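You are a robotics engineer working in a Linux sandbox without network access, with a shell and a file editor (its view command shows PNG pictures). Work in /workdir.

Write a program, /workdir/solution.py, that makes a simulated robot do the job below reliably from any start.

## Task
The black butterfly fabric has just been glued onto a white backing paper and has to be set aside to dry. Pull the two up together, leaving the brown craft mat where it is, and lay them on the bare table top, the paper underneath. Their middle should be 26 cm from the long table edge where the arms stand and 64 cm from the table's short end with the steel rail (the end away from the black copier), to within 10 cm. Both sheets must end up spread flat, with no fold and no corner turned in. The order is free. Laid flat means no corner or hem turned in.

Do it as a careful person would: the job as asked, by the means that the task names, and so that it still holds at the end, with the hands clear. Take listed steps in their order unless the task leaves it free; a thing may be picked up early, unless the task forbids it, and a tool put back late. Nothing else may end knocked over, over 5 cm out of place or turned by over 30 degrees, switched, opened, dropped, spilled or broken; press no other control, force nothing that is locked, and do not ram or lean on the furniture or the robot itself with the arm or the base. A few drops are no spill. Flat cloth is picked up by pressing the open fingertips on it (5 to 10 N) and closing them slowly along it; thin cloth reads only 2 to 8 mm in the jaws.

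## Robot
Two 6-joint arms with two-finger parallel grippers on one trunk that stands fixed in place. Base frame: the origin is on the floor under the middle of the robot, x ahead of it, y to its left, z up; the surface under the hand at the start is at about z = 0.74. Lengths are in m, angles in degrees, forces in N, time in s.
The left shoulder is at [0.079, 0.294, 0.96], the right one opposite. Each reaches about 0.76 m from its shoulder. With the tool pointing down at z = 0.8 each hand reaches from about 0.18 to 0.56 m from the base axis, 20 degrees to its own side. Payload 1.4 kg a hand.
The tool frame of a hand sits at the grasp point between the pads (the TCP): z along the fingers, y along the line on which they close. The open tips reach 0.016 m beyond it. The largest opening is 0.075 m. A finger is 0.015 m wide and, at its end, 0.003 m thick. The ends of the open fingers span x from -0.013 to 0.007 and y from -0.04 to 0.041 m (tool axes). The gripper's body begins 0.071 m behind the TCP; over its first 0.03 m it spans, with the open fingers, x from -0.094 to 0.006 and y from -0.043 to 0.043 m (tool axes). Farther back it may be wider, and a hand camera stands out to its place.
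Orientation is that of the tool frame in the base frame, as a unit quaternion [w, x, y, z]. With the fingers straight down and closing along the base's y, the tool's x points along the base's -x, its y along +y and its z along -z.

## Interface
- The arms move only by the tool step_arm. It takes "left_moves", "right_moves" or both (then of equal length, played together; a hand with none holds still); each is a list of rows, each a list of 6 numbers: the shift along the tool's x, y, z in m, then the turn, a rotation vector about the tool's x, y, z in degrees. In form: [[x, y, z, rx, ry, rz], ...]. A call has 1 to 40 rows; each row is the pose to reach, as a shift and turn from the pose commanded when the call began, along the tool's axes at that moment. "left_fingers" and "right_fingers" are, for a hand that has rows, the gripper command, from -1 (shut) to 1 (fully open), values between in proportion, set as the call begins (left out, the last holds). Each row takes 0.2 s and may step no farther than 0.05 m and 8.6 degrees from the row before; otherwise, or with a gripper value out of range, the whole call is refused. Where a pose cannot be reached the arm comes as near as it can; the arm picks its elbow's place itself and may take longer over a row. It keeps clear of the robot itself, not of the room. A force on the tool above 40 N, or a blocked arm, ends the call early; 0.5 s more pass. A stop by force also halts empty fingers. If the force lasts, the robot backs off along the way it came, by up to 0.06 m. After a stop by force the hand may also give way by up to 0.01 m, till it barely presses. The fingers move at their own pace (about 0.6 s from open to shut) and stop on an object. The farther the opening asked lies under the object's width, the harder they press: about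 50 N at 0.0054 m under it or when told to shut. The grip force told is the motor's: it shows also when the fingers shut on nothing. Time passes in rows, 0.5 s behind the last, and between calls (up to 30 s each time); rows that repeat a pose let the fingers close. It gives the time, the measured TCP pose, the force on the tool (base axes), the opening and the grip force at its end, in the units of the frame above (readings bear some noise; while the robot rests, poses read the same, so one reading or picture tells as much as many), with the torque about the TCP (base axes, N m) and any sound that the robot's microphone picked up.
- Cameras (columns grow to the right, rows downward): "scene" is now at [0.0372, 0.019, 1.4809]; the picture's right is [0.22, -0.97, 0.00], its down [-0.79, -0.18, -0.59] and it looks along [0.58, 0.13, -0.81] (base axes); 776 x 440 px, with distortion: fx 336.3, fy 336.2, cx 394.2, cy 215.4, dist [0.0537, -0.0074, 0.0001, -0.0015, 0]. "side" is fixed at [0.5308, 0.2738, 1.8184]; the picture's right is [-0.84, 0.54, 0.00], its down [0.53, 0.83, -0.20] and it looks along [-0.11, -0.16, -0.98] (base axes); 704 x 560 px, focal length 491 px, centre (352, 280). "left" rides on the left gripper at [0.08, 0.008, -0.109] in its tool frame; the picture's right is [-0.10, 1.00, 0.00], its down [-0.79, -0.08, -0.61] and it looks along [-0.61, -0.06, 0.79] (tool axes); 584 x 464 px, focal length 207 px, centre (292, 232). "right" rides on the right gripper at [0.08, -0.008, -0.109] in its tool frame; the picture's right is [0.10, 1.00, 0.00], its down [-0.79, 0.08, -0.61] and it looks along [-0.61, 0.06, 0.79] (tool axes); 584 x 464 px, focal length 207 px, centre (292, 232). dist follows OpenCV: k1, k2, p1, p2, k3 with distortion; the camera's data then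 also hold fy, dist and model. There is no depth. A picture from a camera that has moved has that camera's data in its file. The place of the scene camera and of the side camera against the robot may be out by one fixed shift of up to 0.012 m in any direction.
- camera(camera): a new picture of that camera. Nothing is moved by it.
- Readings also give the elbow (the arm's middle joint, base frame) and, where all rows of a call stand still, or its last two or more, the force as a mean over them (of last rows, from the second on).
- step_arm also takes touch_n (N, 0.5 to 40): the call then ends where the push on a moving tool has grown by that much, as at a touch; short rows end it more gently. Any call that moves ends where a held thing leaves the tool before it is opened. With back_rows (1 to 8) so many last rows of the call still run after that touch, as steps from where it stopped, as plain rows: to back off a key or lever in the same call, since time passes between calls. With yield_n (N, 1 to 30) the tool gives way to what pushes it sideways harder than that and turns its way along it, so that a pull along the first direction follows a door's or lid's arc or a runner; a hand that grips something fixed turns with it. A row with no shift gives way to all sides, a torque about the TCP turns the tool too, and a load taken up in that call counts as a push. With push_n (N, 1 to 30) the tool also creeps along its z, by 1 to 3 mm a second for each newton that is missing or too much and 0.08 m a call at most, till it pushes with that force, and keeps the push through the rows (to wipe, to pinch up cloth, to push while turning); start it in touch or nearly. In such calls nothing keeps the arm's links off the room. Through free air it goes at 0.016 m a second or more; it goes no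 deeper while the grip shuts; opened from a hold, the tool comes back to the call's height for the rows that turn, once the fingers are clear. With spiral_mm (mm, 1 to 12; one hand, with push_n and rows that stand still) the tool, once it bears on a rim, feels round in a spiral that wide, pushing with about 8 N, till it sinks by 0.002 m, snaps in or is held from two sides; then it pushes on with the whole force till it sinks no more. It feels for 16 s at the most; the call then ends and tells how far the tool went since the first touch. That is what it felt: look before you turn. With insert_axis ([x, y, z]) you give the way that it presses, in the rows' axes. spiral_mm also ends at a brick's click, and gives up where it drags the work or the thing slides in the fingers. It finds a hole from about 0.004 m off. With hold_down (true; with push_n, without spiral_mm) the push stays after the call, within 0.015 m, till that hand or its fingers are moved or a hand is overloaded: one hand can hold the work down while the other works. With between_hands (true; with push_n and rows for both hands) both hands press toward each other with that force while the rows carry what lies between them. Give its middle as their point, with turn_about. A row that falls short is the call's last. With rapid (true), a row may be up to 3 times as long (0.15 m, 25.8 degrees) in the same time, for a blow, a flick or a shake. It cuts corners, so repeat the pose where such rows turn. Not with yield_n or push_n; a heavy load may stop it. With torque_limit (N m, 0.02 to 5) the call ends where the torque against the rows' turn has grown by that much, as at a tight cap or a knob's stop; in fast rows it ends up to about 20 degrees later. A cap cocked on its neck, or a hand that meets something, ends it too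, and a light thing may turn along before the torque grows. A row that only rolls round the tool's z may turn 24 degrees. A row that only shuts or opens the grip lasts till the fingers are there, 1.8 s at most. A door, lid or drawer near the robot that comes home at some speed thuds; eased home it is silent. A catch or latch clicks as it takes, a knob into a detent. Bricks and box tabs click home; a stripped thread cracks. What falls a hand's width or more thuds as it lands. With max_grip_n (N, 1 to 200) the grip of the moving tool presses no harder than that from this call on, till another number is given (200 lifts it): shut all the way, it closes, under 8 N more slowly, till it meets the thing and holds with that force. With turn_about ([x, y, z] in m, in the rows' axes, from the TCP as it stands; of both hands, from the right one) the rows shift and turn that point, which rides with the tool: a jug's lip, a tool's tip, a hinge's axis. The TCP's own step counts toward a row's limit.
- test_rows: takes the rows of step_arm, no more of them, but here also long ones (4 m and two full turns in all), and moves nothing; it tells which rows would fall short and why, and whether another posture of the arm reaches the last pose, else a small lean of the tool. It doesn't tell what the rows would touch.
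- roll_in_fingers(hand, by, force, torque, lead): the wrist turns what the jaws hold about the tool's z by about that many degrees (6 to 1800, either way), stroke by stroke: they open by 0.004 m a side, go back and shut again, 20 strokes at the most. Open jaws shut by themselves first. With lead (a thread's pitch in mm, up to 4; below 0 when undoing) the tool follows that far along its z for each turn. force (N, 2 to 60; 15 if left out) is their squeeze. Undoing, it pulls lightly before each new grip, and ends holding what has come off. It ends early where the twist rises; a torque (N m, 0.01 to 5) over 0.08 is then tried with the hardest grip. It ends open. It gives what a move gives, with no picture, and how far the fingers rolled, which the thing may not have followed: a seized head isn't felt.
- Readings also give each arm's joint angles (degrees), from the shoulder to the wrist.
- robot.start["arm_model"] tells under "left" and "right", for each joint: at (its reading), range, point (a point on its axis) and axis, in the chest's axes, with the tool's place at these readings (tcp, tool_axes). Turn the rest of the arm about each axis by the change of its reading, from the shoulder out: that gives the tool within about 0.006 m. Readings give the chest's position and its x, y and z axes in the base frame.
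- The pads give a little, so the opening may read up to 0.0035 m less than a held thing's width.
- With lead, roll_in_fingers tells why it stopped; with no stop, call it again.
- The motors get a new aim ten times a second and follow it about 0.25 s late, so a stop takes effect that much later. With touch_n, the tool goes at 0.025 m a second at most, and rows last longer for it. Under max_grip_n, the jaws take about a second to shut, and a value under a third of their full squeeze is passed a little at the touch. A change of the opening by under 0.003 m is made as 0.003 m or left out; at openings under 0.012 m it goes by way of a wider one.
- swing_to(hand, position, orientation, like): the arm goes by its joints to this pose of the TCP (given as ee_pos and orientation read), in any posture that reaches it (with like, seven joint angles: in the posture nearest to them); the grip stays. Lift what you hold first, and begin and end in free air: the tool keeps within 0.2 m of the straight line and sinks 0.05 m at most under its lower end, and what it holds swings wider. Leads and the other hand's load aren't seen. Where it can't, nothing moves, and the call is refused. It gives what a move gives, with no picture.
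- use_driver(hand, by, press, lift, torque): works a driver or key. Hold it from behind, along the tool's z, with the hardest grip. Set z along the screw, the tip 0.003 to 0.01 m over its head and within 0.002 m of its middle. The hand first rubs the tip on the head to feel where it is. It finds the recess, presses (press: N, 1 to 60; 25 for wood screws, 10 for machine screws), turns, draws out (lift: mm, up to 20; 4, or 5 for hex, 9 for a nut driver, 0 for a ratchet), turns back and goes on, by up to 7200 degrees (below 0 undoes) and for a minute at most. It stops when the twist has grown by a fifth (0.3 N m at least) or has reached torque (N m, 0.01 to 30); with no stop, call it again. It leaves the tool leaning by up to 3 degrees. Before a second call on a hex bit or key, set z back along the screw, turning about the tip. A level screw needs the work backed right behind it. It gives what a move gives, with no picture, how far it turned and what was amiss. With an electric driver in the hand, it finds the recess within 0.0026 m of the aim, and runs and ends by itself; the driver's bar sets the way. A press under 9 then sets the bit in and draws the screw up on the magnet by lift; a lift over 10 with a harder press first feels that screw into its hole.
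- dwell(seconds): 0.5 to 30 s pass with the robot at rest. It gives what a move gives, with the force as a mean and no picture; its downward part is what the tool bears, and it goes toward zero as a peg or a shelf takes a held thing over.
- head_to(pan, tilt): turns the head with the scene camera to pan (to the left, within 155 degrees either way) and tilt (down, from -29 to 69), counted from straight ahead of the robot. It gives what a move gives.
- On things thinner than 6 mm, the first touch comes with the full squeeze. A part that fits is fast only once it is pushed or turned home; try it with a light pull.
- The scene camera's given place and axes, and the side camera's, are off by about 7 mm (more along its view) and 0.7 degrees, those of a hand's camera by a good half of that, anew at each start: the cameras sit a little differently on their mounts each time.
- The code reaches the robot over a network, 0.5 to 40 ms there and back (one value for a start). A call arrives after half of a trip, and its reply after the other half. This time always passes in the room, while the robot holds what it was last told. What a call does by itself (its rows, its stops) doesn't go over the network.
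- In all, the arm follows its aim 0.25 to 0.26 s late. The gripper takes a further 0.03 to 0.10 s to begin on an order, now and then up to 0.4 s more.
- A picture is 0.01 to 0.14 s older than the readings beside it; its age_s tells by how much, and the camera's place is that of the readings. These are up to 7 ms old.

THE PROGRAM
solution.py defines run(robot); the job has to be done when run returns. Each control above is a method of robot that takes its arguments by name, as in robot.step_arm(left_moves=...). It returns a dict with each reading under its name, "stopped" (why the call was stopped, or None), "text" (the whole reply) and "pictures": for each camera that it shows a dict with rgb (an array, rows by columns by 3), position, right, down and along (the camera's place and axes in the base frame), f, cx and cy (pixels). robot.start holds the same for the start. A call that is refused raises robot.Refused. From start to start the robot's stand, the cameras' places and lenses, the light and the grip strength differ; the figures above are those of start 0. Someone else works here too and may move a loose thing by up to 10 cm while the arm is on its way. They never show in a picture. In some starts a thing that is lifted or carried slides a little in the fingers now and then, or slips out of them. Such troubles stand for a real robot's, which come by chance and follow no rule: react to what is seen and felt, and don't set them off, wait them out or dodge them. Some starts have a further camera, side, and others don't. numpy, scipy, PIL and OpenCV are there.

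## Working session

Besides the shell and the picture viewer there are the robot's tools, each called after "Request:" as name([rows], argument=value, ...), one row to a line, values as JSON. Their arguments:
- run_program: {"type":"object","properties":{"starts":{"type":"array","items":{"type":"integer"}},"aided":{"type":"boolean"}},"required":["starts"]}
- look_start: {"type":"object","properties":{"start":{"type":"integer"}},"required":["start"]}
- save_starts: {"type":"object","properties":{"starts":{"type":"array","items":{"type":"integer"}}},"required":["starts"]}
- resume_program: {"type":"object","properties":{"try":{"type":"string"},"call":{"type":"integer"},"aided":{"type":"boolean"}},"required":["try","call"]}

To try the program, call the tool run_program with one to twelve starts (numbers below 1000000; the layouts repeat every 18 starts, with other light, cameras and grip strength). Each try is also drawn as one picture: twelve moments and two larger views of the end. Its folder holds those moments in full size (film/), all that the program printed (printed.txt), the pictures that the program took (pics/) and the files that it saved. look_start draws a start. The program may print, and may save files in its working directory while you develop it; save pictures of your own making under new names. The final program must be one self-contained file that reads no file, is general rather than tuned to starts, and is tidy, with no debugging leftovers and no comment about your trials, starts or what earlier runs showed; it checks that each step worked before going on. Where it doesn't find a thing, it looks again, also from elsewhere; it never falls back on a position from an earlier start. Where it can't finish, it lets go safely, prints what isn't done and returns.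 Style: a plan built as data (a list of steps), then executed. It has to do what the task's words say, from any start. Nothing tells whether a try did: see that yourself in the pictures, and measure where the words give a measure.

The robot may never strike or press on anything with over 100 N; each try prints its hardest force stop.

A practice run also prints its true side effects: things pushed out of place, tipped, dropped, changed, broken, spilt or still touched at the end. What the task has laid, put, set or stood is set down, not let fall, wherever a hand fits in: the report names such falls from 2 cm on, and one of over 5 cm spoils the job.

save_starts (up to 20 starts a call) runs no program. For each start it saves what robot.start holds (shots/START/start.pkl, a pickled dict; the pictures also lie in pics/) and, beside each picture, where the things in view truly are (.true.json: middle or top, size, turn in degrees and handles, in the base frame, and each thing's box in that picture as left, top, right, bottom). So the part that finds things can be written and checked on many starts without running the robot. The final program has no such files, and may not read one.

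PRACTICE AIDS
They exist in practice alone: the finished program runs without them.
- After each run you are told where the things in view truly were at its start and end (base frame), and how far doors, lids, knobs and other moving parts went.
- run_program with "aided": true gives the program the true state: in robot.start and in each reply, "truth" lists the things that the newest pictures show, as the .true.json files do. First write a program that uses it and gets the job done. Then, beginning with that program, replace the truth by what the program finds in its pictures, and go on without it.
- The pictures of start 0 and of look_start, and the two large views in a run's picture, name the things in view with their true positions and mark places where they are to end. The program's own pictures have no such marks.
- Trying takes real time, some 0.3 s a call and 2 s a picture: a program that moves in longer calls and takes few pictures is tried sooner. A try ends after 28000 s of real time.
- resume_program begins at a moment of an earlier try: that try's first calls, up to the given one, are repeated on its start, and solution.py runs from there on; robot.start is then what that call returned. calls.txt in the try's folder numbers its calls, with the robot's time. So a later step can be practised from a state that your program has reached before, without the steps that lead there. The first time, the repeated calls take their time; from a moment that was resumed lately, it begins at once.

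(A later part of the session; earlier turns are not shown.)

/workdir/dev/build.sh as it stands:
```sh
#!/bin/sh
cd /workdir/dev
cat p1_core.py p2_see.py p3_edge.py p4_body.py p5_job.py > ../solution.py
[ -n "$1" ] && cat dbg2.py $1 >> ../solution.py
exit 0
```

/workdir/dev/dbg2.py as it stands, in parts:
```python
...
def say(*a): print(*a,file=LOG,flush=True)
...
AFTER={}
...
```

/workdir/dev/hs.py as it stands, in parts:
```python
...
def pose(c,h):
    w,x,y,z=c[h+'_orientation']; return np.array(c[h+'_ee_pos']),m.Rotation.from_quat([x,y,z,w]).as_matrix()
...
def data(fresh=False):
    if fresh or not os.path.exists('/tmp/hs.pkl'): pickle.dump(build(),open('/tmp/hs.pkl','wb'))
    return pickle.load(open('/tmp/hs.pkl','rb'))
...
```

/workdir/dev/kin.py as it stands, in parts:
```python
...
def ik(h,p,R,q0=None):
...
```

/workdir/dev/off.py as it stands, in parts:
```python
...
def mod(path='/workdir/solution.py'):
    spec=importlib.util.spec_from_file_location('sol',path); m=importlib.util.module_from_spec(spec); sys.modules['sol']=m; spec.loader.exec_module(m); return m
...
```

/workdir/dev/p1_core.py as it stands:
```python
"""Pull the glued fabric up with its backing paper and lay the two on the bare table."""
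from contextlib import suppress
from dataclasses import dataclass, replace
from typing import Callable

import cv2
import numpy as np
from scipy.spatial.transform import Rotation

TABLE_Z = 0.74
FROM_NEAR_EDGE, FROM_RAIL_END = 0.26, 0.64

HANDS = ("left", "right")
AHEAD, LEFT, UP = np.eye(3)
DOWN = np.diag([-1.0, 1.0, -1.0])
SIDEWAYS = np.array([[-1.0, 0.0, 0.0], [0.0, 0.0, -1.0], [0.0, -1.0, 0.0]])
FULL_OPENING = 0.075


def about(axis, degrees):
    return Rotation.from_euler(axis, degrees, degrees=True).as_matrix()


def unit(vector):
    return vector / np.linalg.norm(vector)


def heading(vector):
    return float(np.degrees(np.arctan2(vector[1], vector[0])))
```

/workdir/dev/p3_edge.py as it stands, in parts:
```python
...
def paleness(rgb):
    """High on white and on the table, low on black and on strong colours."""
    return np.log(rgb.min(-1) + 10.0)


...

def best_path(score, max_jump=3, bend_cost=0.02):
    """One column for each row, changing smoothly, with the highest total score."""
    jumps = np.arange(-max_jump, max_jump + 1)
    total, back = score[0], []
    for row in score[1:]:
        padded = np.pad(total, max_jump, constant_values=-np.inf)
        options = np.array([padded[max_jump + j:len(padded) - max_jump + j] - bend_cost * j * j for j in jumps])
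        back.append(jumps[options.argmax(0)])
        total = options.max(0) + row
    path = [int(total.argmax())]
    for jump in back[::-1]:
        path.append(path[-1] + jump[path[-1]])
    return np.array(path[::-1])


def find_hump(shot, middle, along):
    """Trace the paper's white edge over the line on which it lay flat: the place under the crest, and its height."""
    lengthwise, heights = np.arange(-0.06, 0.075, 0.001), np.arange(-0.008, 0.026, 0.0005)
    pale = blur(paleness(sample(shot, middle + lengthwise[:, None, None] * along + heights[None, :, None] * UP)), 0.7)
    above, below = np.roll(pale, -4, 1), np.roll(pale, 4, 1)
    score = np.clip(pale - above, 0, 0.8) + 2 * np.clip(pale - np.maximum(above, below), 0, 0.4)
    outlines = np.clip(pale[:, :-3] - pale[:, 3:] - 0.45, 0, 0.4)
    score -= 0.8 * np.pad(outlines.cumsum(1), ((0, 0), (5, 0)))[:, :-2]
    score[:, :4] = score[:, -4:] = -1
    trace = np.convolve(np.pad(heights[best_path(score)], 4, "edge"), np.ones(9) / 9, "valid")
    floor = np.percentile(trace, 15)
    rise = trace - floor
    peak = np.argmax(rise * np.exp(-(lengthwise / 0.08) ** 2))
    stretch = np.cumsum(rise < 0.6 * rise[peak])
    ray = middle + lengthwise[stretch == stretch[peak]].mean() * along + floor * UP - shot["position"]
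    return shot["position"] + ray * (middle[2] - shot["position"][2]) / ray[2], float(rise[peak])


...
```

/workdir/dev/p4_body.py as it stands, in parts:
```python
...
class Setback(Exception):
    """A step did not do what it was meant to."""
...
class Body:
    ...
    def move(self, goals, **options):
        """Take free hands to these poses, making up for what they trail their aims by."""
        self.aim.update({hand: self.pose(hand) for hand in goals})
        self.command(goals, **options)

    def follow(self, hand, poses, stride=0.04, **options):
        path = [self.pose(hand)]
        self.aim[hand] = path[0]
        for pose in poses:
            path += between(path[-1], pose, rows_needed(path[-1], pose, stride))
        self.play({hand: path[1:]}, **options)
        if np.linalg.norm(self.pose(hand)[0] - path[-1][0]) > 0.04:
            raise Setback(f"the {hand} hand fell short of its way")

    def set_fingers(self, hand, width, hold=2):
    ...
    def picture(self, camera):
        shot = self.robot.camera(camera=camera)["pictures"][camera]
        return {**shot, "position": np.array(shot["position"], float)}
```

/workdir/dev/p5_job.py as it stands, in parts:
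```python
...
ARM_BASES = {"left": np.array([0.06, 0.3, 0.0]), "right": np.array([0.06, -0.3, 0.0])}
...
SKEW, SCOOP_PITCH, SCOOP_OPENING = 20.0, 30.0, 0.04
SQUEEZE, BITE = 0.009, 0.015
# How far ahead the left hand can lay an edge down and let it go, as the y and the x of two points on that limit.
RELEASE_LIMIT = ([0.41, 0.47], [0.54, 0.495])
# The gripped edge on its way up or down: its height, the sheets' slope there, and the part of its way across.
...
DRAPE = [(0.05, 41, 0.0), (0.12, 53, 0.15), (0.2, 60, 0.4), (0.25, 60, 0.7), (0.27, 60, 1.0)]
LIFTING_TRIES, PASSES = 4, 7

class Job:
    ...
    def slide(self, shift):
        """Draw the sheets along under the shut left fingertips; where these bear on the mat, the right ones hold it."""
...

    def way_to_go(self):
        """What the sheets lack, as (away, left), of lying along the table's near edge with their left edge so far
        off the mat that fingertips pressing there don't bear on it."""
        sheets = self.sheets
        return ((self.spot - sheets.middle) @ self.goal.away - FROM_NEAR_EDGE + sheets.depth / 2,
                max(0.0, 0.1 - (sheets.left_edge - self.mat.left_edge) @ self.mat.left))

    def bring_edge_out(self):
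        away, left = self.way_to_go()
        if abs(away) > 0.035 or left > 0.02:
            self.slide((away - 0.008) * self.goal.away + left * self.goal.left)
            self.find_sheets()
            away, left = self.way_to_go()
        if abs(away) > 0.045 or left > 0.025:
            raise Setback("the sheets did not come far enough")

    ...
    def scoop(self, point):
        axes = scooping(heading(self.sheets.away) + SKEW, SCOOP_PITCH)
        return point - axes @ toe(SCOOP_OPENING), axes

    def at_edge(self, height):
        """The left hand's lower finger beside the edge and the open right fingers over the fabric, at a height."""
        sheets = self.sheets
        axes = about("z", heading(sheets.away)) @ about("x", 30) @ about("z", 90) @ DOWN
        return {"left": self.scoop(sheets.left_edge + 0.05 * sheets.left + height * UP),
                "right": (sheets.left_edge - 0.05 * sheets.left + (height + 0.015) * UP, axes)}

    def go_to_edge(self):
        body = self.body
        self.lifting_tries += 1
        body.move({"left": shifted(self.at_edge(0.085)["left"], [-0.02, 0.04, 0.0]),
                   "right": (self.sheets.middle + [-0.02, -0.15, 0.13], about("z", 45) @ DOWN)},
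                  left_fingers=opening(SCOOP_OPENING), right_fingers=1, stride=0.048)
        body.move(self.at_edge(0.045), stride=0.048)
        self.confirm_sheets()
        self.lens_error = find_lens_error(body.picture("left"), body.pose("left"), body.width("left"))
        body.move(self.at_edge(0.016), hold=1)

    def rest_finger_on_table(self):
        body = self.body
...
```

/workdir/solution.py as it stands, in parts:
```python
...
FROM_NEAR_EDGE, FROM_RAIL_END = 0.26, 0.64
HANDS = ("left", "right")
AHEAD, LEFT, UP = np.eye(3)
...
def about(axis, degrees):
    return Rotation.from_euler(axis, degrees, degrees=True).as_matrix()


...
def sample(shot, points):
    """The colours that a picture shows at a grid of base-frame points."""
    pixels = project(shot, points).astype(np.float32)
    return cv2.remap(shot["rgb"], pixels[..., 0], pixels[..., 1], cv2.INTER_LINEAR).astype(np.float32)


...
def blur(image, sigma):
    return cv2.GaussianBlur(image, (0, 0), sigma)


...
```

View /workdir/dev/v.png

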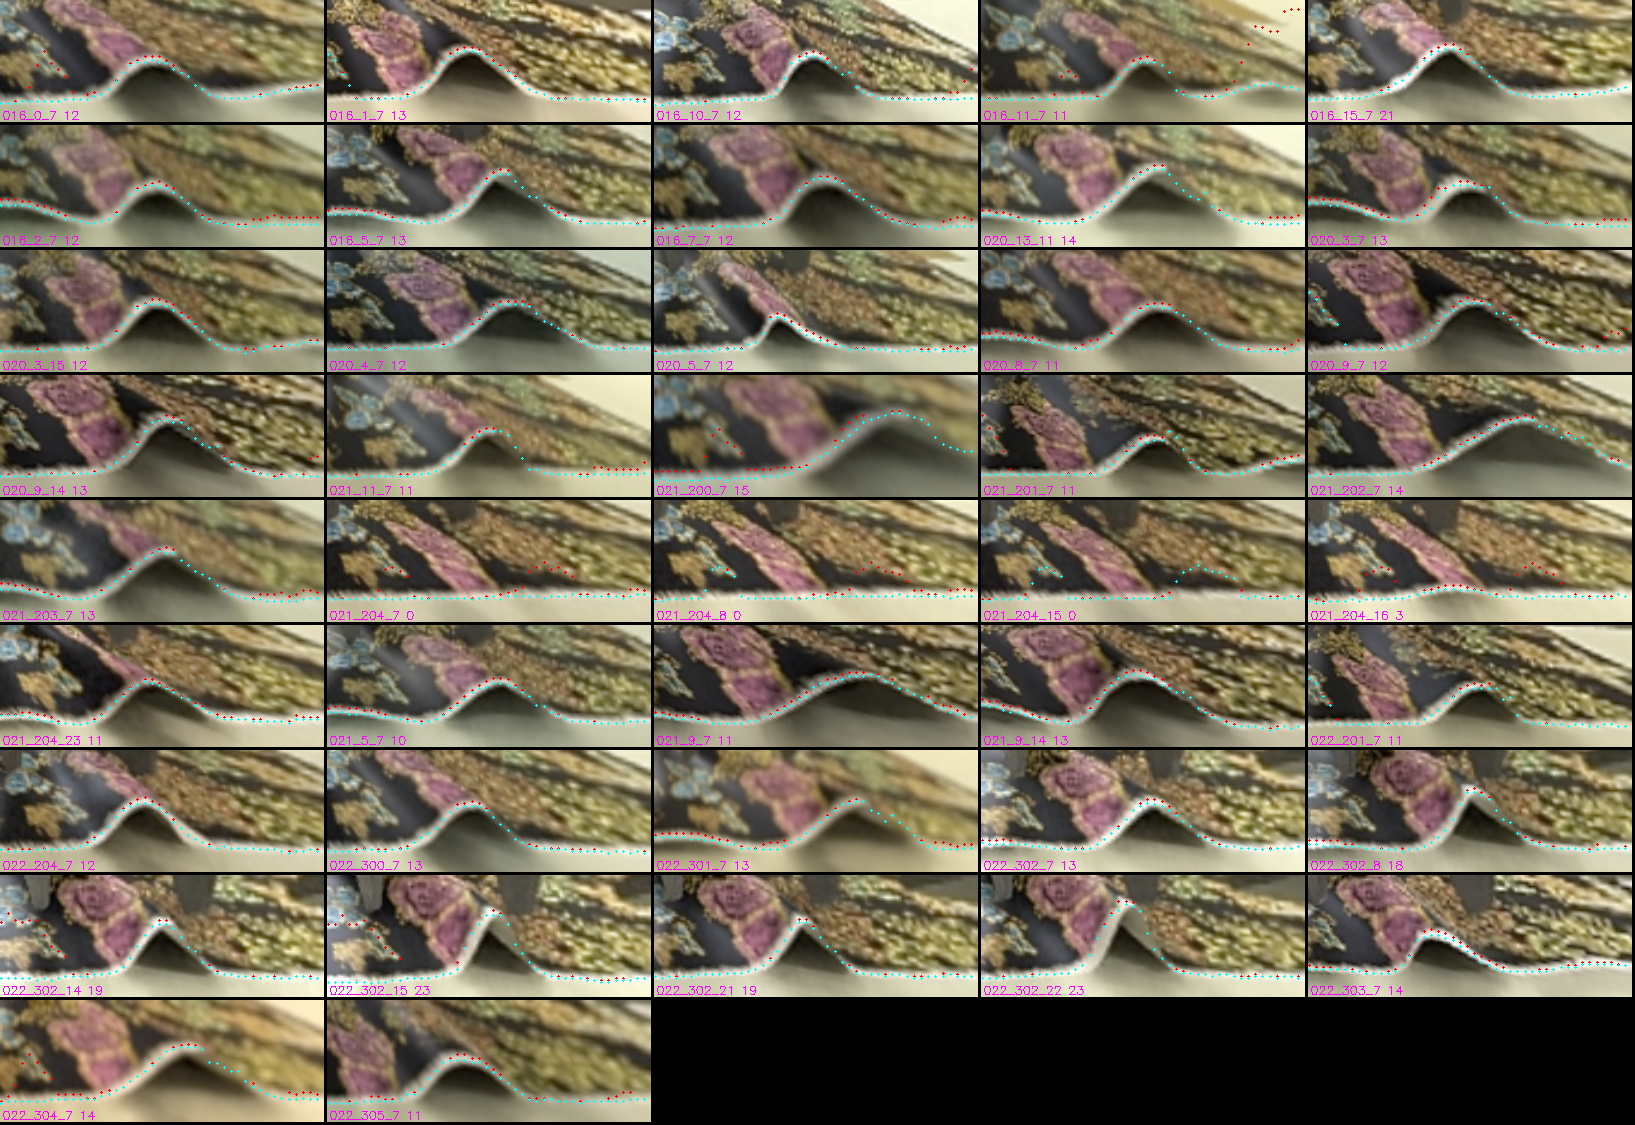

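```bash
cd /workdir/dev; sed -i 's/^    for kw in \[{},dict(k=0).*$/    for kw in [dict(mu=0,out=o,k=k,sp=sp,lam=l) for o in (0.1,0.2,0.3,0.45) for k,sp,l in ((3,5,1),(2,5,1),(3,6,1),(3,5,0.5))]:/' h3.py; python h3.py | cut -c1-250
```

```text
old bad ['022_302_7', '022_302_8', '022_302_14', '022_302_15', '022_302_21', '022_302_22'] | varied: miss 11 false 0 dx>3 9 dx mean 0.86 floor -0.64
{'mu': 0, 'out': 0.1, 'k': 3, 'sp': 5, 'lam': 1} bad ['021_9_6'] | varied: miss 0 false 4 dx>3 2 dx mean 0.41 floor -0.83
{'mu': 0, 'out': 0.1, 'k': 2, 'sp': 5, 'lam': 1} bad ['021_9_6'] | varied: miss 1 false 1 dx>3 5 dx mean 0.50 floor -0.81
{'mu': 0, 'out': 0.1, 'k': 3, 'sp': 6, 'lam': 1} bad ['020_3_6', '021_9_6', '022_303_6'] | varied: miss 0 false 5 dx>3 1 dx mean 0.46 floor -0.93
{'mu': 0, 'out': 0.1, 'k': 3, 'sp': 5, 'lam': 0.5} bad ['021_9_6', '022_303_6'] | varied: miss 0 false 7 dx>3 1 dx mean 0.35 floor -0.83
{'mu': 0, 'out': 0.2, 'k': 3, 'sp': 5, 'lam': 1} bad [] | varied: miss 1 false 0 dx>3 3 dx mean 0.47 floor -0.83
{'mu': 0, 'out': 0.2, 'k': 2, 'sp': 5, 'lam': 1} bad [] | varied: miss 2 false 0 dx>3 7 dx mean 0.55 floor -0.81
{'mu': 0, 'out': 0.2, 'k': 3, 'sp': 6, 'lam': 1} bad [] | varied: miss 0 false 0 dx>3 1 dx mean 0.46 floor -0.93
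{'mu': 0, 'out': 0.2, 'k': 3, 'sp': 5, 'lam': 0.5} bad [] | varied: miss 1 false 0 dx>3 2 dx mean 0.43 floor -0.83
{'mu': 0, 'out': 0.3, 'k': 3, 'sp': 5, 'lam': 1} bad [] | varied: miss 3 false 0 dx>3 5 dx mean 0.61 floor -0.83
{'mu': 0, 'out': 0.3, 'k': 2, 'sp': 5, 'lam': 1} bad [] | varied: miss 3 false 0 dx>3 8 dx mean 0.62 floor -0.81
{'mu': 0, 'out': 0.3, 'k': 3, 'sp': 6, 'lam': 1} bad [] | varied: miss 1 false 0 dx>3 2 dx mean 0.52 floor -0.93
{'mu': 0, 'out': 0.3, 'k': 3, 'sp': 5, 'lam': 0.5} bad [] | varied: miss 3 false 0 dx>3 4 dx mean 0.55 floor -0.83
{'mu': 0, 'out': 0.45, 'k': 3, 'sp': 5, 'lam': 1} bad ['022_302_15'] | varied: miss 6 false 0 dx>3 6 dx mean 0.66 floor -0.83
{'mu': 0, 'out': 0.45, 'k': 2, 'sp': 5, 'lam': 1} bad ['022_302_15'] | varied: miss 6 false 0 dx>3 9 dx mean 0.68 floor -0.81
{'mu': 0, 'out': 0.45, 'k': 3, 'sp': 6, 'lam': 1} bad [] | varied: miss 4 false 0 dx>3 5 dx mean 0.72 floor -0.93
{'mu': 0, 'out': 0.45, 'k': 3, 'sp': 5, 'lam': 0.5} bad ['022_302_15'] | varied: miss 6 false 0 dx>3 6 dx mean 0.66 floor -0.83
```

```bash
cd /workdir; grep -nE "^(go_to_edge|rest_finger|press_on)|T x2[56]|> (survey|find_sheets)" runs/022_start302/log.txt | cut -c1-420 | grep -vE "press_on_fabric t=(3[1-9]|6[89]|7[0-9]|10[0-9])" | tail -24; python - <<'E'
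import cv2,numpy as np
d='/workdir/runs/022_start302/'
a=cv2.imread(d+'x25_go_to_edge_scene.png'); b=cv2.imread(d+'x26_go_to_edge_left.png')
cv2.imwrite('/workdir/dev/v.png',np.hstack([np.pad(a,((0,24),(0,0),(0,0))),b]))
E
```

```text
57:rest_finger_on_table t=65.0 L p=[0.4859,0.208,0.7717] aim-p=[-0.002,0.001,-0.004] z=[0.26,-0.84,-0.47] F=[-2.0,1.3,2.6] M=[0.02,0.05,-0.02] w=0.04 toe=[0.4808,0.2031,0.7439] 
58:press_on_fabric t=67.2 R p=[0.4801,0.1146,0.7679] aim-p=[-0.015,-0.027,-0.057] z=[0.05,0.6,-0.8] F=[3.9,1.7,15.0] M=[-0.24,0.49,0.08] w=0.0751 
80:  > survey sheets [ 0.469 -0.001] -5.0 0.310x0.336 mat [ 0.493 -0.191] 0.0 0.375x0.501 spot [0.562 0.29  0.74 ] goal [0.562 0.282] 0.0 0.310x0.336
81:go_to_edge t=91.9 L p=[0.4682,0.2638,0.8516] aim-p=[0.006,-0.004,0.001] z=[0.22,-0.82,-0.52] F=[-4.2,-2.6,1.3] M=[0.02,-0.05,0.0] w=0.04 toe=[0.4631,0.2608,0.8236] R p=[0.4467,-0.1532,0.8758] aim-p=[0.003,0.002,-0.006] z=[-0.0,0.01,-1.0] F=[-9.4,-4.7,-1.6] M=[-0.04,-0.05,-0.03] w=0.0751 
82:go_to_edge t=93.9 L p=[0.4954,0.2193,0.8157] aim-p=[-0.002,0.0,-0.003] z=[0.23,-0.84,-0.5] F=[-3.0,0.1,2.7] M=[0.01,-0.02,-0.01] w=0.04 toe=[0.4902,0.2154,0.7878] R p=[0.4796,0.1124,0.7963] aim-p=[0.0,0.004,0.004] z=[0.04,0.49,-0.87] F=[-3.7,-3.8,-1.0] M=[-0.02,-0.03,-0.06] w=0.0751 
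84:  > find_sheets [ 0.47  -0.001] -5.1 0.310x0.336 moved 0.000
86:go_to_edge t=95.4 L p=[0.4928,0.2194,0.7828] aim-p=[0.001,0.0,0.001] z=[0.22,-0.84,-0.5] F=[-3.4,-1.0,1.4] M=[0.05,0.07,0.01] w=0.04 toe=[0.4872,0.2155,0.755] R p=[0.483,0.1171,0.7717] aim-p=[-0.003,-0.001,-0.001] z=[0.05,0.5,-0.86] F=[-3.7,-2.4,1.0] M=[0.01,-0.01,-0.07] w=0.0751 
87:rest_finger_on_table t=96.6 L p=[0.4941,0.2191,0.7706] aim-p=[0.0,0.001,-0.009] z=[0.22,-0.84,-0.49] F=[-6.3,-0.1,7.1] M=[0.12,0.04,0.0] w=0.04 toe=[0.4886,0.2148,0.7428] 
88:rest_finger_on_table t=97.4 L p=[0.4951,0.2182,0.7714] aim-p=[-0.001,0.001,-0.004] z=[0.22,-0.85,-0.48] F=[0.7,1.9,0.9] M=[0.06,0.04,-0.05] w=0.04 toe=[0.4896,0.2136,0.7437] 
89:press_on_fabric t=99.6 R p=[0.4859,0.1265,0.7687] aim-p=[-0.016,-0.029,-0.058] z=[0.08,0.6,-0.8] F=[-0.8,-0.8,12.7] M=[-0.13,0.4,0.1] w=0.0751 
111:  > survey sheets [0.474 0.014] -9.4 0.310x0.336 mat [ 0.492 -0.191] 0.0 0.375x0.501 spot [0.562 0.29  0.74 ] goal [0.562 0.282] 0.0 0.310x0.336
112:go_to_edge t=123.7 L p=[0.491,0.273,0.8531] aim-p=[0.004,-0.0,-0.0] z=[0.16,-0.84,-0.52] F=[-8.8,-4.6,1.6] M=[0.12,0.02,0.01] w=0.04 toe=[0.4855,0.2702,0.8251] R p=[0.4557,-0.1367,0.8709] aim-p=[-0.002,0.001,-0.001] z=[0.0,0.01,-1.0] F=[-10.7,-5.2,-1.0] M=[0.07,-0.03,0.01] w=0.0751 
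113:go_to_edge t=125.7 L p=[0.5158,0.2342,0.8128] aim-p=[-0.001,-0.001,0.0] z=[0.16,-0.85,-0.5] F=[-4.9,-0.4,3.6] M=[0.07,0.04,-0.04] w=0.04 toe=[0.5102,0.2307,0.7849] R p=[0.4838,0.0963,0.801] aim-p=[0.009,0.035,-0.001] z=[0.07,0.43,-0.9] F=[-1.4,-2.1,1.0] M=[-0.01,0.0,-0.02] w=0.0751 
114:  T x25_go_to_edge_scene [0.469, -0.007, 0.741] [[0.65,0.141,0.74],[0.341,0.189,0.74],[0.287,-0.155,0.74],[0.598,-0.203,0.74]] top 0.745 open 1.0
115:  > find_sheets [0.474 0.014] -9.4 0.310x0.336 moved 0.001
116:  T x26_go_to_edge_left [0.469, -0.007, 0.741] [[0.65,0.141,0.74],[0.341,0.189,0.74],[0.287,-0.155,0.74],[0.598,-0.203,0.74]] top 0.745 open 1.0
117:go_to_edge t=127.0 L p=[0.5188,0.2347,0.7998] aim-p=[-0.003,-0.002,-0.016] z=[0.16,-0.85,-0.5] F=[-2.0,0.0,2.1] M=[0.06,-0.02,-0.07] w=0.04 toe=[0.5137,0.2313,0.7718] R p=[0.4865,0.1062,0.7941] aim-p=[0.007,0.024,-0.023] z=[0.09,0.45,-0.89] F=[-1.0,0.3,-0.8] M=[-0.04,0.1,-0.06] w=0.0751 
118:rest_finger_on_table t=128.2 L p=[0.5176,0.2346,0.7773] aim-p=[-0.002,-0.002,-0.015] z=[0.16,-0.85,-0.5] F=[-0.5,0.1,-0.1] M=[0.05,0.03,0.03] w=0.04 toe=[0.5123,0.2312,0.7494] 
119:rest_finger_on_table t=128.9 L p=[0.5173,0.2364,0.7824] aim-p=[0.0,-0.002,-0.008] z=[0.16,-0.85,-0.5] F=[4.7,2.3,-1.2] M=[0.12,0.03,-0.01] w=0.04 toe=[0.5116,0.2328,0.7546] 
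120:press_on_fabric t=130.0 R p=[0.486,0.105,0.78] aim-p=[0.0,0.0,0.0] z=[0.09,0.46,-0.88] F=[-8.4,-6.5,0.1] M=[0.02,-0.06,0.0] w=0.0751 stopped in row 3 (right hand): the force on the tool passed its limit at 40 N (the readings are from after the stop); the commanded pose is now the measured one
129:  > survey sheets [0.474 0.014] -9.3 0.310x0.336 mat [ 0.492 -0.191] 0.0 0.375x0.501 spot [0.562 0.29  0.74 ] goal [0.562 0.282] 0.0 0.310x0.336
132:  > find_sheets [0.474 0.014] -9.3 0.310x0.336 moved 0.000
135:  > find_sheets [0.474 0.014] -9.3 0.310x0.336 moved 0.000
143:  > find_sheets [0.568 0.289] -11.9 0.310x0.336 moved 0.291
```

View /workdir/dev/v.png

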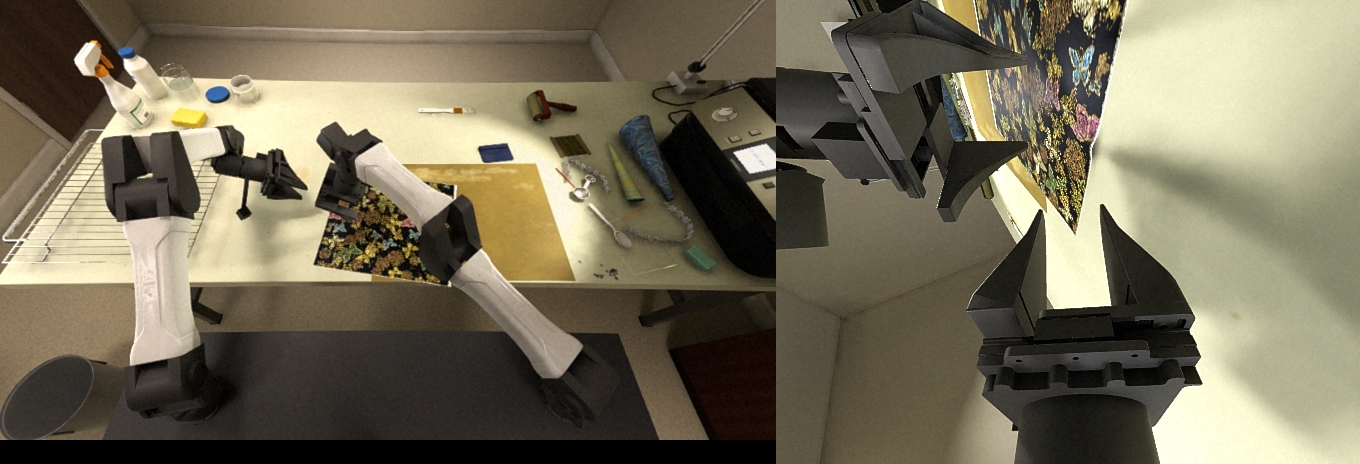

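```bash
cd /workdir/dev; cat kin.py; cat > k10.py <<'E'
import numpy as np,kin
from off import mod
m=mod('/workdir/solution.py')
for tilt in (30,35,40):
  for yaw in (0,-9,9):
    row=[]
    for x in (0.42,0.45,0.47,0.49,0.51):
        best=None;q=None
        for y in np.arange(0.0,0.22,0.005):
            R=m.about('z',yaw)@m.about('x',tilt)@m.about('z',90)@m.DOWN
            q,e=kin.ik('right',np.array([x,y,0.80]),R,q)
            if e>0.05: break
            best=y
        row.append((x,None if best is None else round(best,3)))
    print(tilt,yaw,row)
E
python k10.py; grep -h "^go_to_edge" ../runs/02[012]_start*/log.txt | awk 'NR%3==2' | sed -E 's/.* R p=(\[[^]]*\]) aim-p=(\[[^]]*\]).*/\1 \2/' | tr '\n' ';'
```

```text
import numpy as np, pickle
from scipy.spatial.transform import Rotation as Rot
from scipy.optimize import least_squares
from lib import *
S=pickle.load(open('/workdir/shots/0/start.pkl','rb'))
CH=np.array(S['chest position'])
J=[0,1,3,4,5,6]
def fk(h,q,allp=False):
    m=S['arm_model'][h]; R=np.eye(3); t=np.zeros(3); pts=[]
    for k,j in enumerate(J):
        a=np.array(m['axis'][j]); p=np.array(m['point'][j])
        pts.append(R@p+t+CH)
        r=Rot.from_rotvec(a/np.linalg.norm(a)*np.radians(q[k]-m['at'][j])).as_matrix()
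        t=t+R@(p-r@p); R=R@r
    P=R@np.array(m['tcp'])+t+CH; O=R@np.array(m['tool_axes']).T
    return (P,O,pts) if allp else (P,O)
def ik(h,p,R,q0=None):
    m=S['arm_model'][h]; rng=np.array(m['range'])[J]
    def res(q):
        P,O=fk(h,q); return np.r_[(P-p)*100,Rot.from_matrix(O.T@R).as_rotvec()*20]
    best=None
    for s in ([q0] if q0 is not None else [np.array(m['at'])[J],[0,60,80,-30,90,0],[0,40,120,-60,90,0]]):
        r=least_squares(res,np.clip(s,rng[:,0]+.1,rng[:,1]-.1),bounds=(rng[:,0],rng[:,1]))
        if best is None or r.cost<best.cost: best=r
        if r.cost<1e-4: break
    return best.x, np.sqrt(2*best.cost)
if __name__=='__main__':
    print(fk('right',[26.9,50.0,82.2,48.2,90.0,27.1]))
    for tilt in (0,20,40,60,80,90):
        ok=[]
        for r in np.arange(0.05,0.8,0.02):
            q,e=ik('right',np.array([0.06+r,-0.3,0.757]),RY(-tilt)@DOWN)
            if e<0.05: ok.append((round(r,2),q.round().tolist()))
        print(tilt,ok[0],ok[-1])
30 0 [(0.42, np.float64(0.175)), (0.45, np.float64(0.145)), (0.47, np.float64(0.12)), (0.49, np.float64(0.095)), (0.51, np.float64(0.07))]
30 -9 [(0.42, np.float64(0.185)), (0.45, np.float64(0.155)), (0.47, np.float64(0.135)), (0.49, np.float64(0.11)), (0.51, np.float64(0.085))]
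30 9 [(0.42, np.float64(0.16)), (0.45, np.float64(0.13)), (0.47, np.float64(0.105)), (0.49, np.float64(0.075)), (0.51, np.float64(0.045))]
35 0 [(0.42, np.float64(0.195)), (0.45, np.float64(0.165)), (0.47, np.float64(0.145)), (0.49, np.float64(0.12)), (0.51, np.float64(0.09))]
35 -9 [(0.42, np.float64(0.21)), (0.45, np.float64(0.18)), (0.47, np.float64(0.16)), (0.49, np.float64(0.14)), (0.51, np.float64(0.115))]
35 9 [(0.42, np.float64(0.18)), (0.45, np.float64(0.15)), (0.47, np.float64(0.125)), (0.49, np.float64(0.095)), (0.51, np.float64(0.065))]
40 0 [(0.42, np.float64(0.215)), (0.45, np.float64(0.19)), (0.47, np.float64(0.17)), (0.49, np.float64(0.145)), (0.51, np.float64(0.115))]
40 -9 [(0.42, np.float64(0.215)), (0.45, np.float64(0.205)), (0.47, np.float64(0.185)), (0.49, np.float64(0.165)), (0.51, np.float64(0.14))]
40 9 [(0.42, np.float64(0.2)), (0.45, np.float64(0.17)), (0.47, np.float64(0.145)), (0.49, np.float64(0.115)), (0.51, np.float64(0.085))]
[0.4777,0.0238,0.8085] [-0.002,0.004,-0.008];[0.4485,0.0579,0.8088] [-0.001,0.002,-0.009];[0.4542,0.0744,0.8012] [0.003,0.002,-0.001];[0.4771,0.0122,0.8086] [0.0,0.004,-0.009];[0.4885,0.059,0.8095] [-0.001,0.003,-0.009];[0.4743,0.0579,0.8059] [0.001,0.001,-0.006];[0.4399,0.0555,0.808] [-0.001,0.002,-0.008];[0.4528,0.0734,0.8025] [-0.003,0.002,-0.002];[0.4727,0.0848,0.8069] [0.001,-0.001,-0.007];[0.4726,0.0681,0.8082] [-0.0,0.003,-0.008];[0.4407,0.0809,0.8037] [-0.001,0.003,-0.004];[0.479,0.0391,0.8106] [-0.001,0.002,-0.011];[0.4587,0.0797,0.8079] [0.002,0.0,-0.008];[0.4163,0.0839,0.8017] [-0.001,0.001,-0.002];[0.4243,0.103,0.8002] [0.0,0.002,-0.0];[0.4398,0.1252,0.802] [-0.003,0.0,-0.002];[0.4719,0.0867,0.8014] [0.001,0.003,-0.001];[0.4338,0.083,0.806] [-0.0,0.0,-0.006];[0.4562,0.0986,0.8014] [-0.004,0.002,-0.001];[0.4433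,0.0822,0.8037] [-0.003,0.003,-0.004];[0.4152,0.085,0.7984] [-0.001,0.002,0.002];[0.4139,0.0789,0.8074] [-0.002,0.003,-0.007];[0.467,0.0323,0.808] [0.001,0.003,-0.008];[0.4709,0.0961,0.8025] [-0.001,0.002,-0.002];[0.4741,0.1039,0.7981] [0.001,0.002,0.002];[0.4796,0.1124,0.7963] [0.0,0.004,0.004];[0.4838,0.0963,0.801] [0.009,0.035,-0.001];[0.4226,0.0941,0.8029] [0.003,0.004,-0.003];[0.4749,0.0309,0.8104] [-0.002,0.004,-0.01];[0.5072,0.0737,0.8097] [-0.004,0.003,-0.01];
```

```bash
cd /workdir/dev; cp p3_edge.py p3_edge.bak
python - <<'E'
def sub(f,a,b):
    s=open(f).read(); assert s.count(a)==1,(f,a,s.count(a)); open(f,'w').write(s.replace(a,b))
sub('p3_edge.py','''def best_path(score, max_jump=3, bend_cost=0.02):''','''def best_path(score, max_jump=4, bend_cost=0.015):''')
sub('p3_edge.py','''def find_hump(shot, middle, along):
''','''def rim_score(rgb):
    """How well each pixel fits the paper's white rim, in a strip with the table at its left and the print at its
    right: whiter than what follows, best also than what comes before, and with no colour or outline before it."""
    tint = np.log(rgb + 30.0)
    tint -= tint.mean(-1, keepdims=True)
    table = np.median(tint[:, :8], (0, 1))
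    share = np.clip(tint @ table / (table @ table + 1e-6), -0.3, 1.1)
    colour = np.linalg.norm(tint - share[..., None] * table, axis=-1)
    white = paleness(rgb) - 3 * colour
    after, before = np.roll(white, -6, 1), np.roll(white, 6, 1)
    score = np.clip(white - after, 0, 0.8) + 2 * np.clip(white - np.maximum(after, before), 0, 0.4)
    outlines = np.pad(np.clip(white[:, :-3] - white[:, 3:] - 0.45, 0, 0.4), ((0, 0), (5, 0)))[:, :-2]
    score -= (np.clip(colour - 0.08, 0, 0.15) + 0.2 * outlines).cumsum(1)
    score[:, :6] = score[:, -6:] = -9
    return score


def find_hump(shot, middle, along):
''')
s=open('p3_edge.py').read()
a=s.index('    pale = blur(paleness(sample(shot, middle + lengthwise[:, None, None] * along'); b=s.index('    trace = np.convolve')
s=s[:a]+'''    strip = sample(shot, middle + lengthwise[:, None, None] * along + heights[None, :, None] * UP)
    score = rim_score(blur(strip, 0.7))
'''+s[b:]
open('p3_edge.py','w').write(s)

sub('p4_body.py','''        if np.linalg.norm(self.pose(hand)[0] - path[-1][0]) > 0.04:
            raise Setback(f"the {hand} hand fell short of its way")
''','''        self.confirm_arrival([hand], 0.04)

    def confirm_arrival(self, hands, tolerance):
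        for hand in hands:
            if np.linalg.norm(self.pose(hand)[0] - self.aim[hand][0]) > tolerance:
                raise Setback(f"the {hand} hand fell short of its aim")
''')
sub('p5_job.py','''SQUEEZE, BITE = 0.009, 0.015
''','''SQUEEZE, BITE = 0.009, 0.015
PRESS_INSET, PRESS_REACH = 0.05, 0.575
''')
sub('p5_job.py','LIFTING_TRIES, PASSES = 4, 7','LIFTING_TRIES, PASSES = 5, 8')
sub('p5_job.py','''    def way_to_go(self):
        """What the sheets lack, as (away, left), of lying along the table's near edge with their left edge so far
        off the mat that fingertips pressing there don't bear on it."""
        sheets = self.sheets
        return ((self.spot - sheets.middle) @ self.goal.away - FROM_NEAR_EDGE + sheets.depth / 2,
                max(0.0, 0.1 - (sheets.left_edge - self.mat.left_edge) @ self.mat.left))

    def bring_edge_out(self):
        away, left = self.way_to_go()
        if abs(away) > 0.035 or left > 0.02:
''','''    def overreach(self):
        """By how much the right hand falls short of pressing just inside the middle of the sheets' left edge."""
        point = self.sheets.left_edge - PRESS_INSET * self.sheets.left
        return max(0.0, np.linalg.norm((point - ARM_BASES["right"])[:2]) - PRESS_REACH)

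    def way_to_go(self):
        """What the sheets lack, as (away, left), of lying along the table's near edge with their left edge within
        reach, and so far off the mat that fingertips pressing there don't bear on it."""
        sheets = self.sheets
        away = (self.spot - sheets.middle) @ self.goal.away - FROM_NEAR_EDGE + sheets.depth / 2
        left = 2 * PRESS_INSET - (sheets.left_edge - self.mat.left_edge) @ self.mat.left
        return away, left if self.overreach() > 0.025 else max(0.0, left)

    def bring_edge_out(self):
        self.lifting_tries += 1
        away, left = self.way_to_go()
        if abs(away) > 0.035 or abs(left) > 0.02:
''')
sub('p5_job.py','''        if abs(away) > 0.045 or left > 0.025:
''','''        if abs(away) > 0.045 or abs(left) > 0.025:
''')
sub('p5_job.py','''        return {"left": self.scoop(sheets.left_edge + 0.05 * sheets.left + height * UP),
                "right": (sheets.left_edge - 0.05 * sheets.left + (height + 0.015) * UP, axes)}
''','''        edge = sheets.left_edge - min(1.4 * self.overreach(), 0.035) * sheets.away + height * UP
        return {"left": self.scoop(edge + 0.05 * sheets.left),
                "right": (edge - PRESS_INSET * sheets.left + 0.015 * UP, axes)}
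''')
sub('p5_job.py','''        body = self.body
        self.lifting_tries += 1
''','''        body = self.body
''')
sub('p5_job.py','''        body.move(self.at_edge(0.016), hold=1)
''','''        body.move(self.at_edge(0.016), hold=1)
        body.confirm_arrival(HANDS, 0.018)
''')
E
cp ../solution.py /tmp/sol_old.py; ./build.sh; awk 'length>120{print FILENAME": "FNR}' p*.py
cat > h4.py <<'E'
from hs import *
o=mod('/tmp/sol_old.py'); D=[s for s in data() if s['top']>0.006 and '_302' not in s['name']]
d=np.array([np.r_[m.find_hump(s['shot'],s['mid'],s['way'])[0]-o.find_hump(s['shot'],s['mid'],s['way'])[0],m.find_hump(s['shot'],s['mid'],s['way'])[1]-s['top']] for s in D])*1000
print('new-old crest mean',d.mean(0).round(2),'sd',d.std(0).round(2),'max',abs(d).max(0).round(1))
print([(s['name'],round(m.find_hump(s['shot'],s['mid'],s['way'])[1]*1000),round(s['top']*1000)) for s in data() if '_302' in s['name'] or '021_204' in s['name']])
E
python h4.py; grep -h "^go_to_edge" ../runs/02[012]_start*/log.txt | awk 'NR%3==0' | python -c "
import sys,re,numpy as np
print([[round(np.linalg.norm(eval(a))*1000) for a in re.findall(r'aim-p=(\[[^\]]*\])',l)] for l in sys.stdin])"; grep -n -i -m3 "short" ../runs/022_start302/calls.txt | cut -c1-300
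```

```text
new-old crest mean [-0.83  0.35  0.    0.05] sd [1.29 0.47 0.   1.9 ] max [7.5 2.7 0.  8.1]
[('021_204_6', 0, 0), ('021_204_7', 1, 0), ('021_204_8', 1, 0), ('021_204_14', 0, 0), ('021_204_15', 1, 0), ('021_204_16', 3, 3), ('021_204_22', 1, 0), ('021_204_23', 11, 11), ('021_204_24', 11, 11), ('021_204_25', 11, 11), ('022_302_6', 1, 0), ('022_302_7', 12, 13), ('022_302_8', 15, 18), ('022_302_13', 3, 3), ('022_302_14', 15, 19), ('022_302_15', 18, 23), ('022_302_20', 4, 4), ('022_302_21', 15, 19), ('022_302_22', 20, 23)]
[[2, 9], [1, 5], [2, 5], [2, 2], [2, 5], [2, 4], [1, 5], [2, 5], [1, 3], [1, 7], [2, 4], [2, 3], [3, 4], [2, 7], [2, 7], [2, 5], [1, 2], [2, 6], [1, 6], [3, 6], [3, 5], [2, 5], [1, 4], [1, 3], [2, 7], [1, 3], [16, 34], [4, 1], [2, 5], [1, 4]]
```

```bash
cd /workdir; cat > dev/v18.py <<'E'
def once(name,fault):
    f=getattr(Job,name); done=[]
    def g(self,*a,**k):
        if done: return f(self,*a,**k)
        done.append(1); say('FAULT',name); return fault(self,f)
    g.__name__=name; setattr(Job,name,g)
def setup(k,robot):
    AFTER.update(slip_finger_under=['left'],pull_up=['scene'],lay_down=['scene'],back_off=['scene'])
    say('start',k)
    def shove(v):
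        def a(j,f):
            f(j); was=j.sheets; j.slide(np.array(v)); j.body.picture('scene','shoved'); j.sheets=was
        return a
    if k==2: once('bring_edge_out',shove([0.0,0.08,0]))
    if k==14: once('bring_edge_out',shove([0.08,0.0,0]))
    if k==12:
        def a(j,f): f(j); raise Setback('injected')
        once('pull_up',a)
E
dev/build.sh v18.py; python dev/fake2.py 0 2 2>&1 | uniq -c | tail -12
```

```text
      5 Could not draw the sheets' left edge out onto the bare table: the sheets did not come far enough.
      1 Not done: the sheets were only slid, not pulled up.
      1 0 time 93.8
      1 Could not draw the sheets' left edge out onto the bare table: the sheets did not come far enough.
      1 Done, 4 cm from the spot.
      1 2 time 64.7
```

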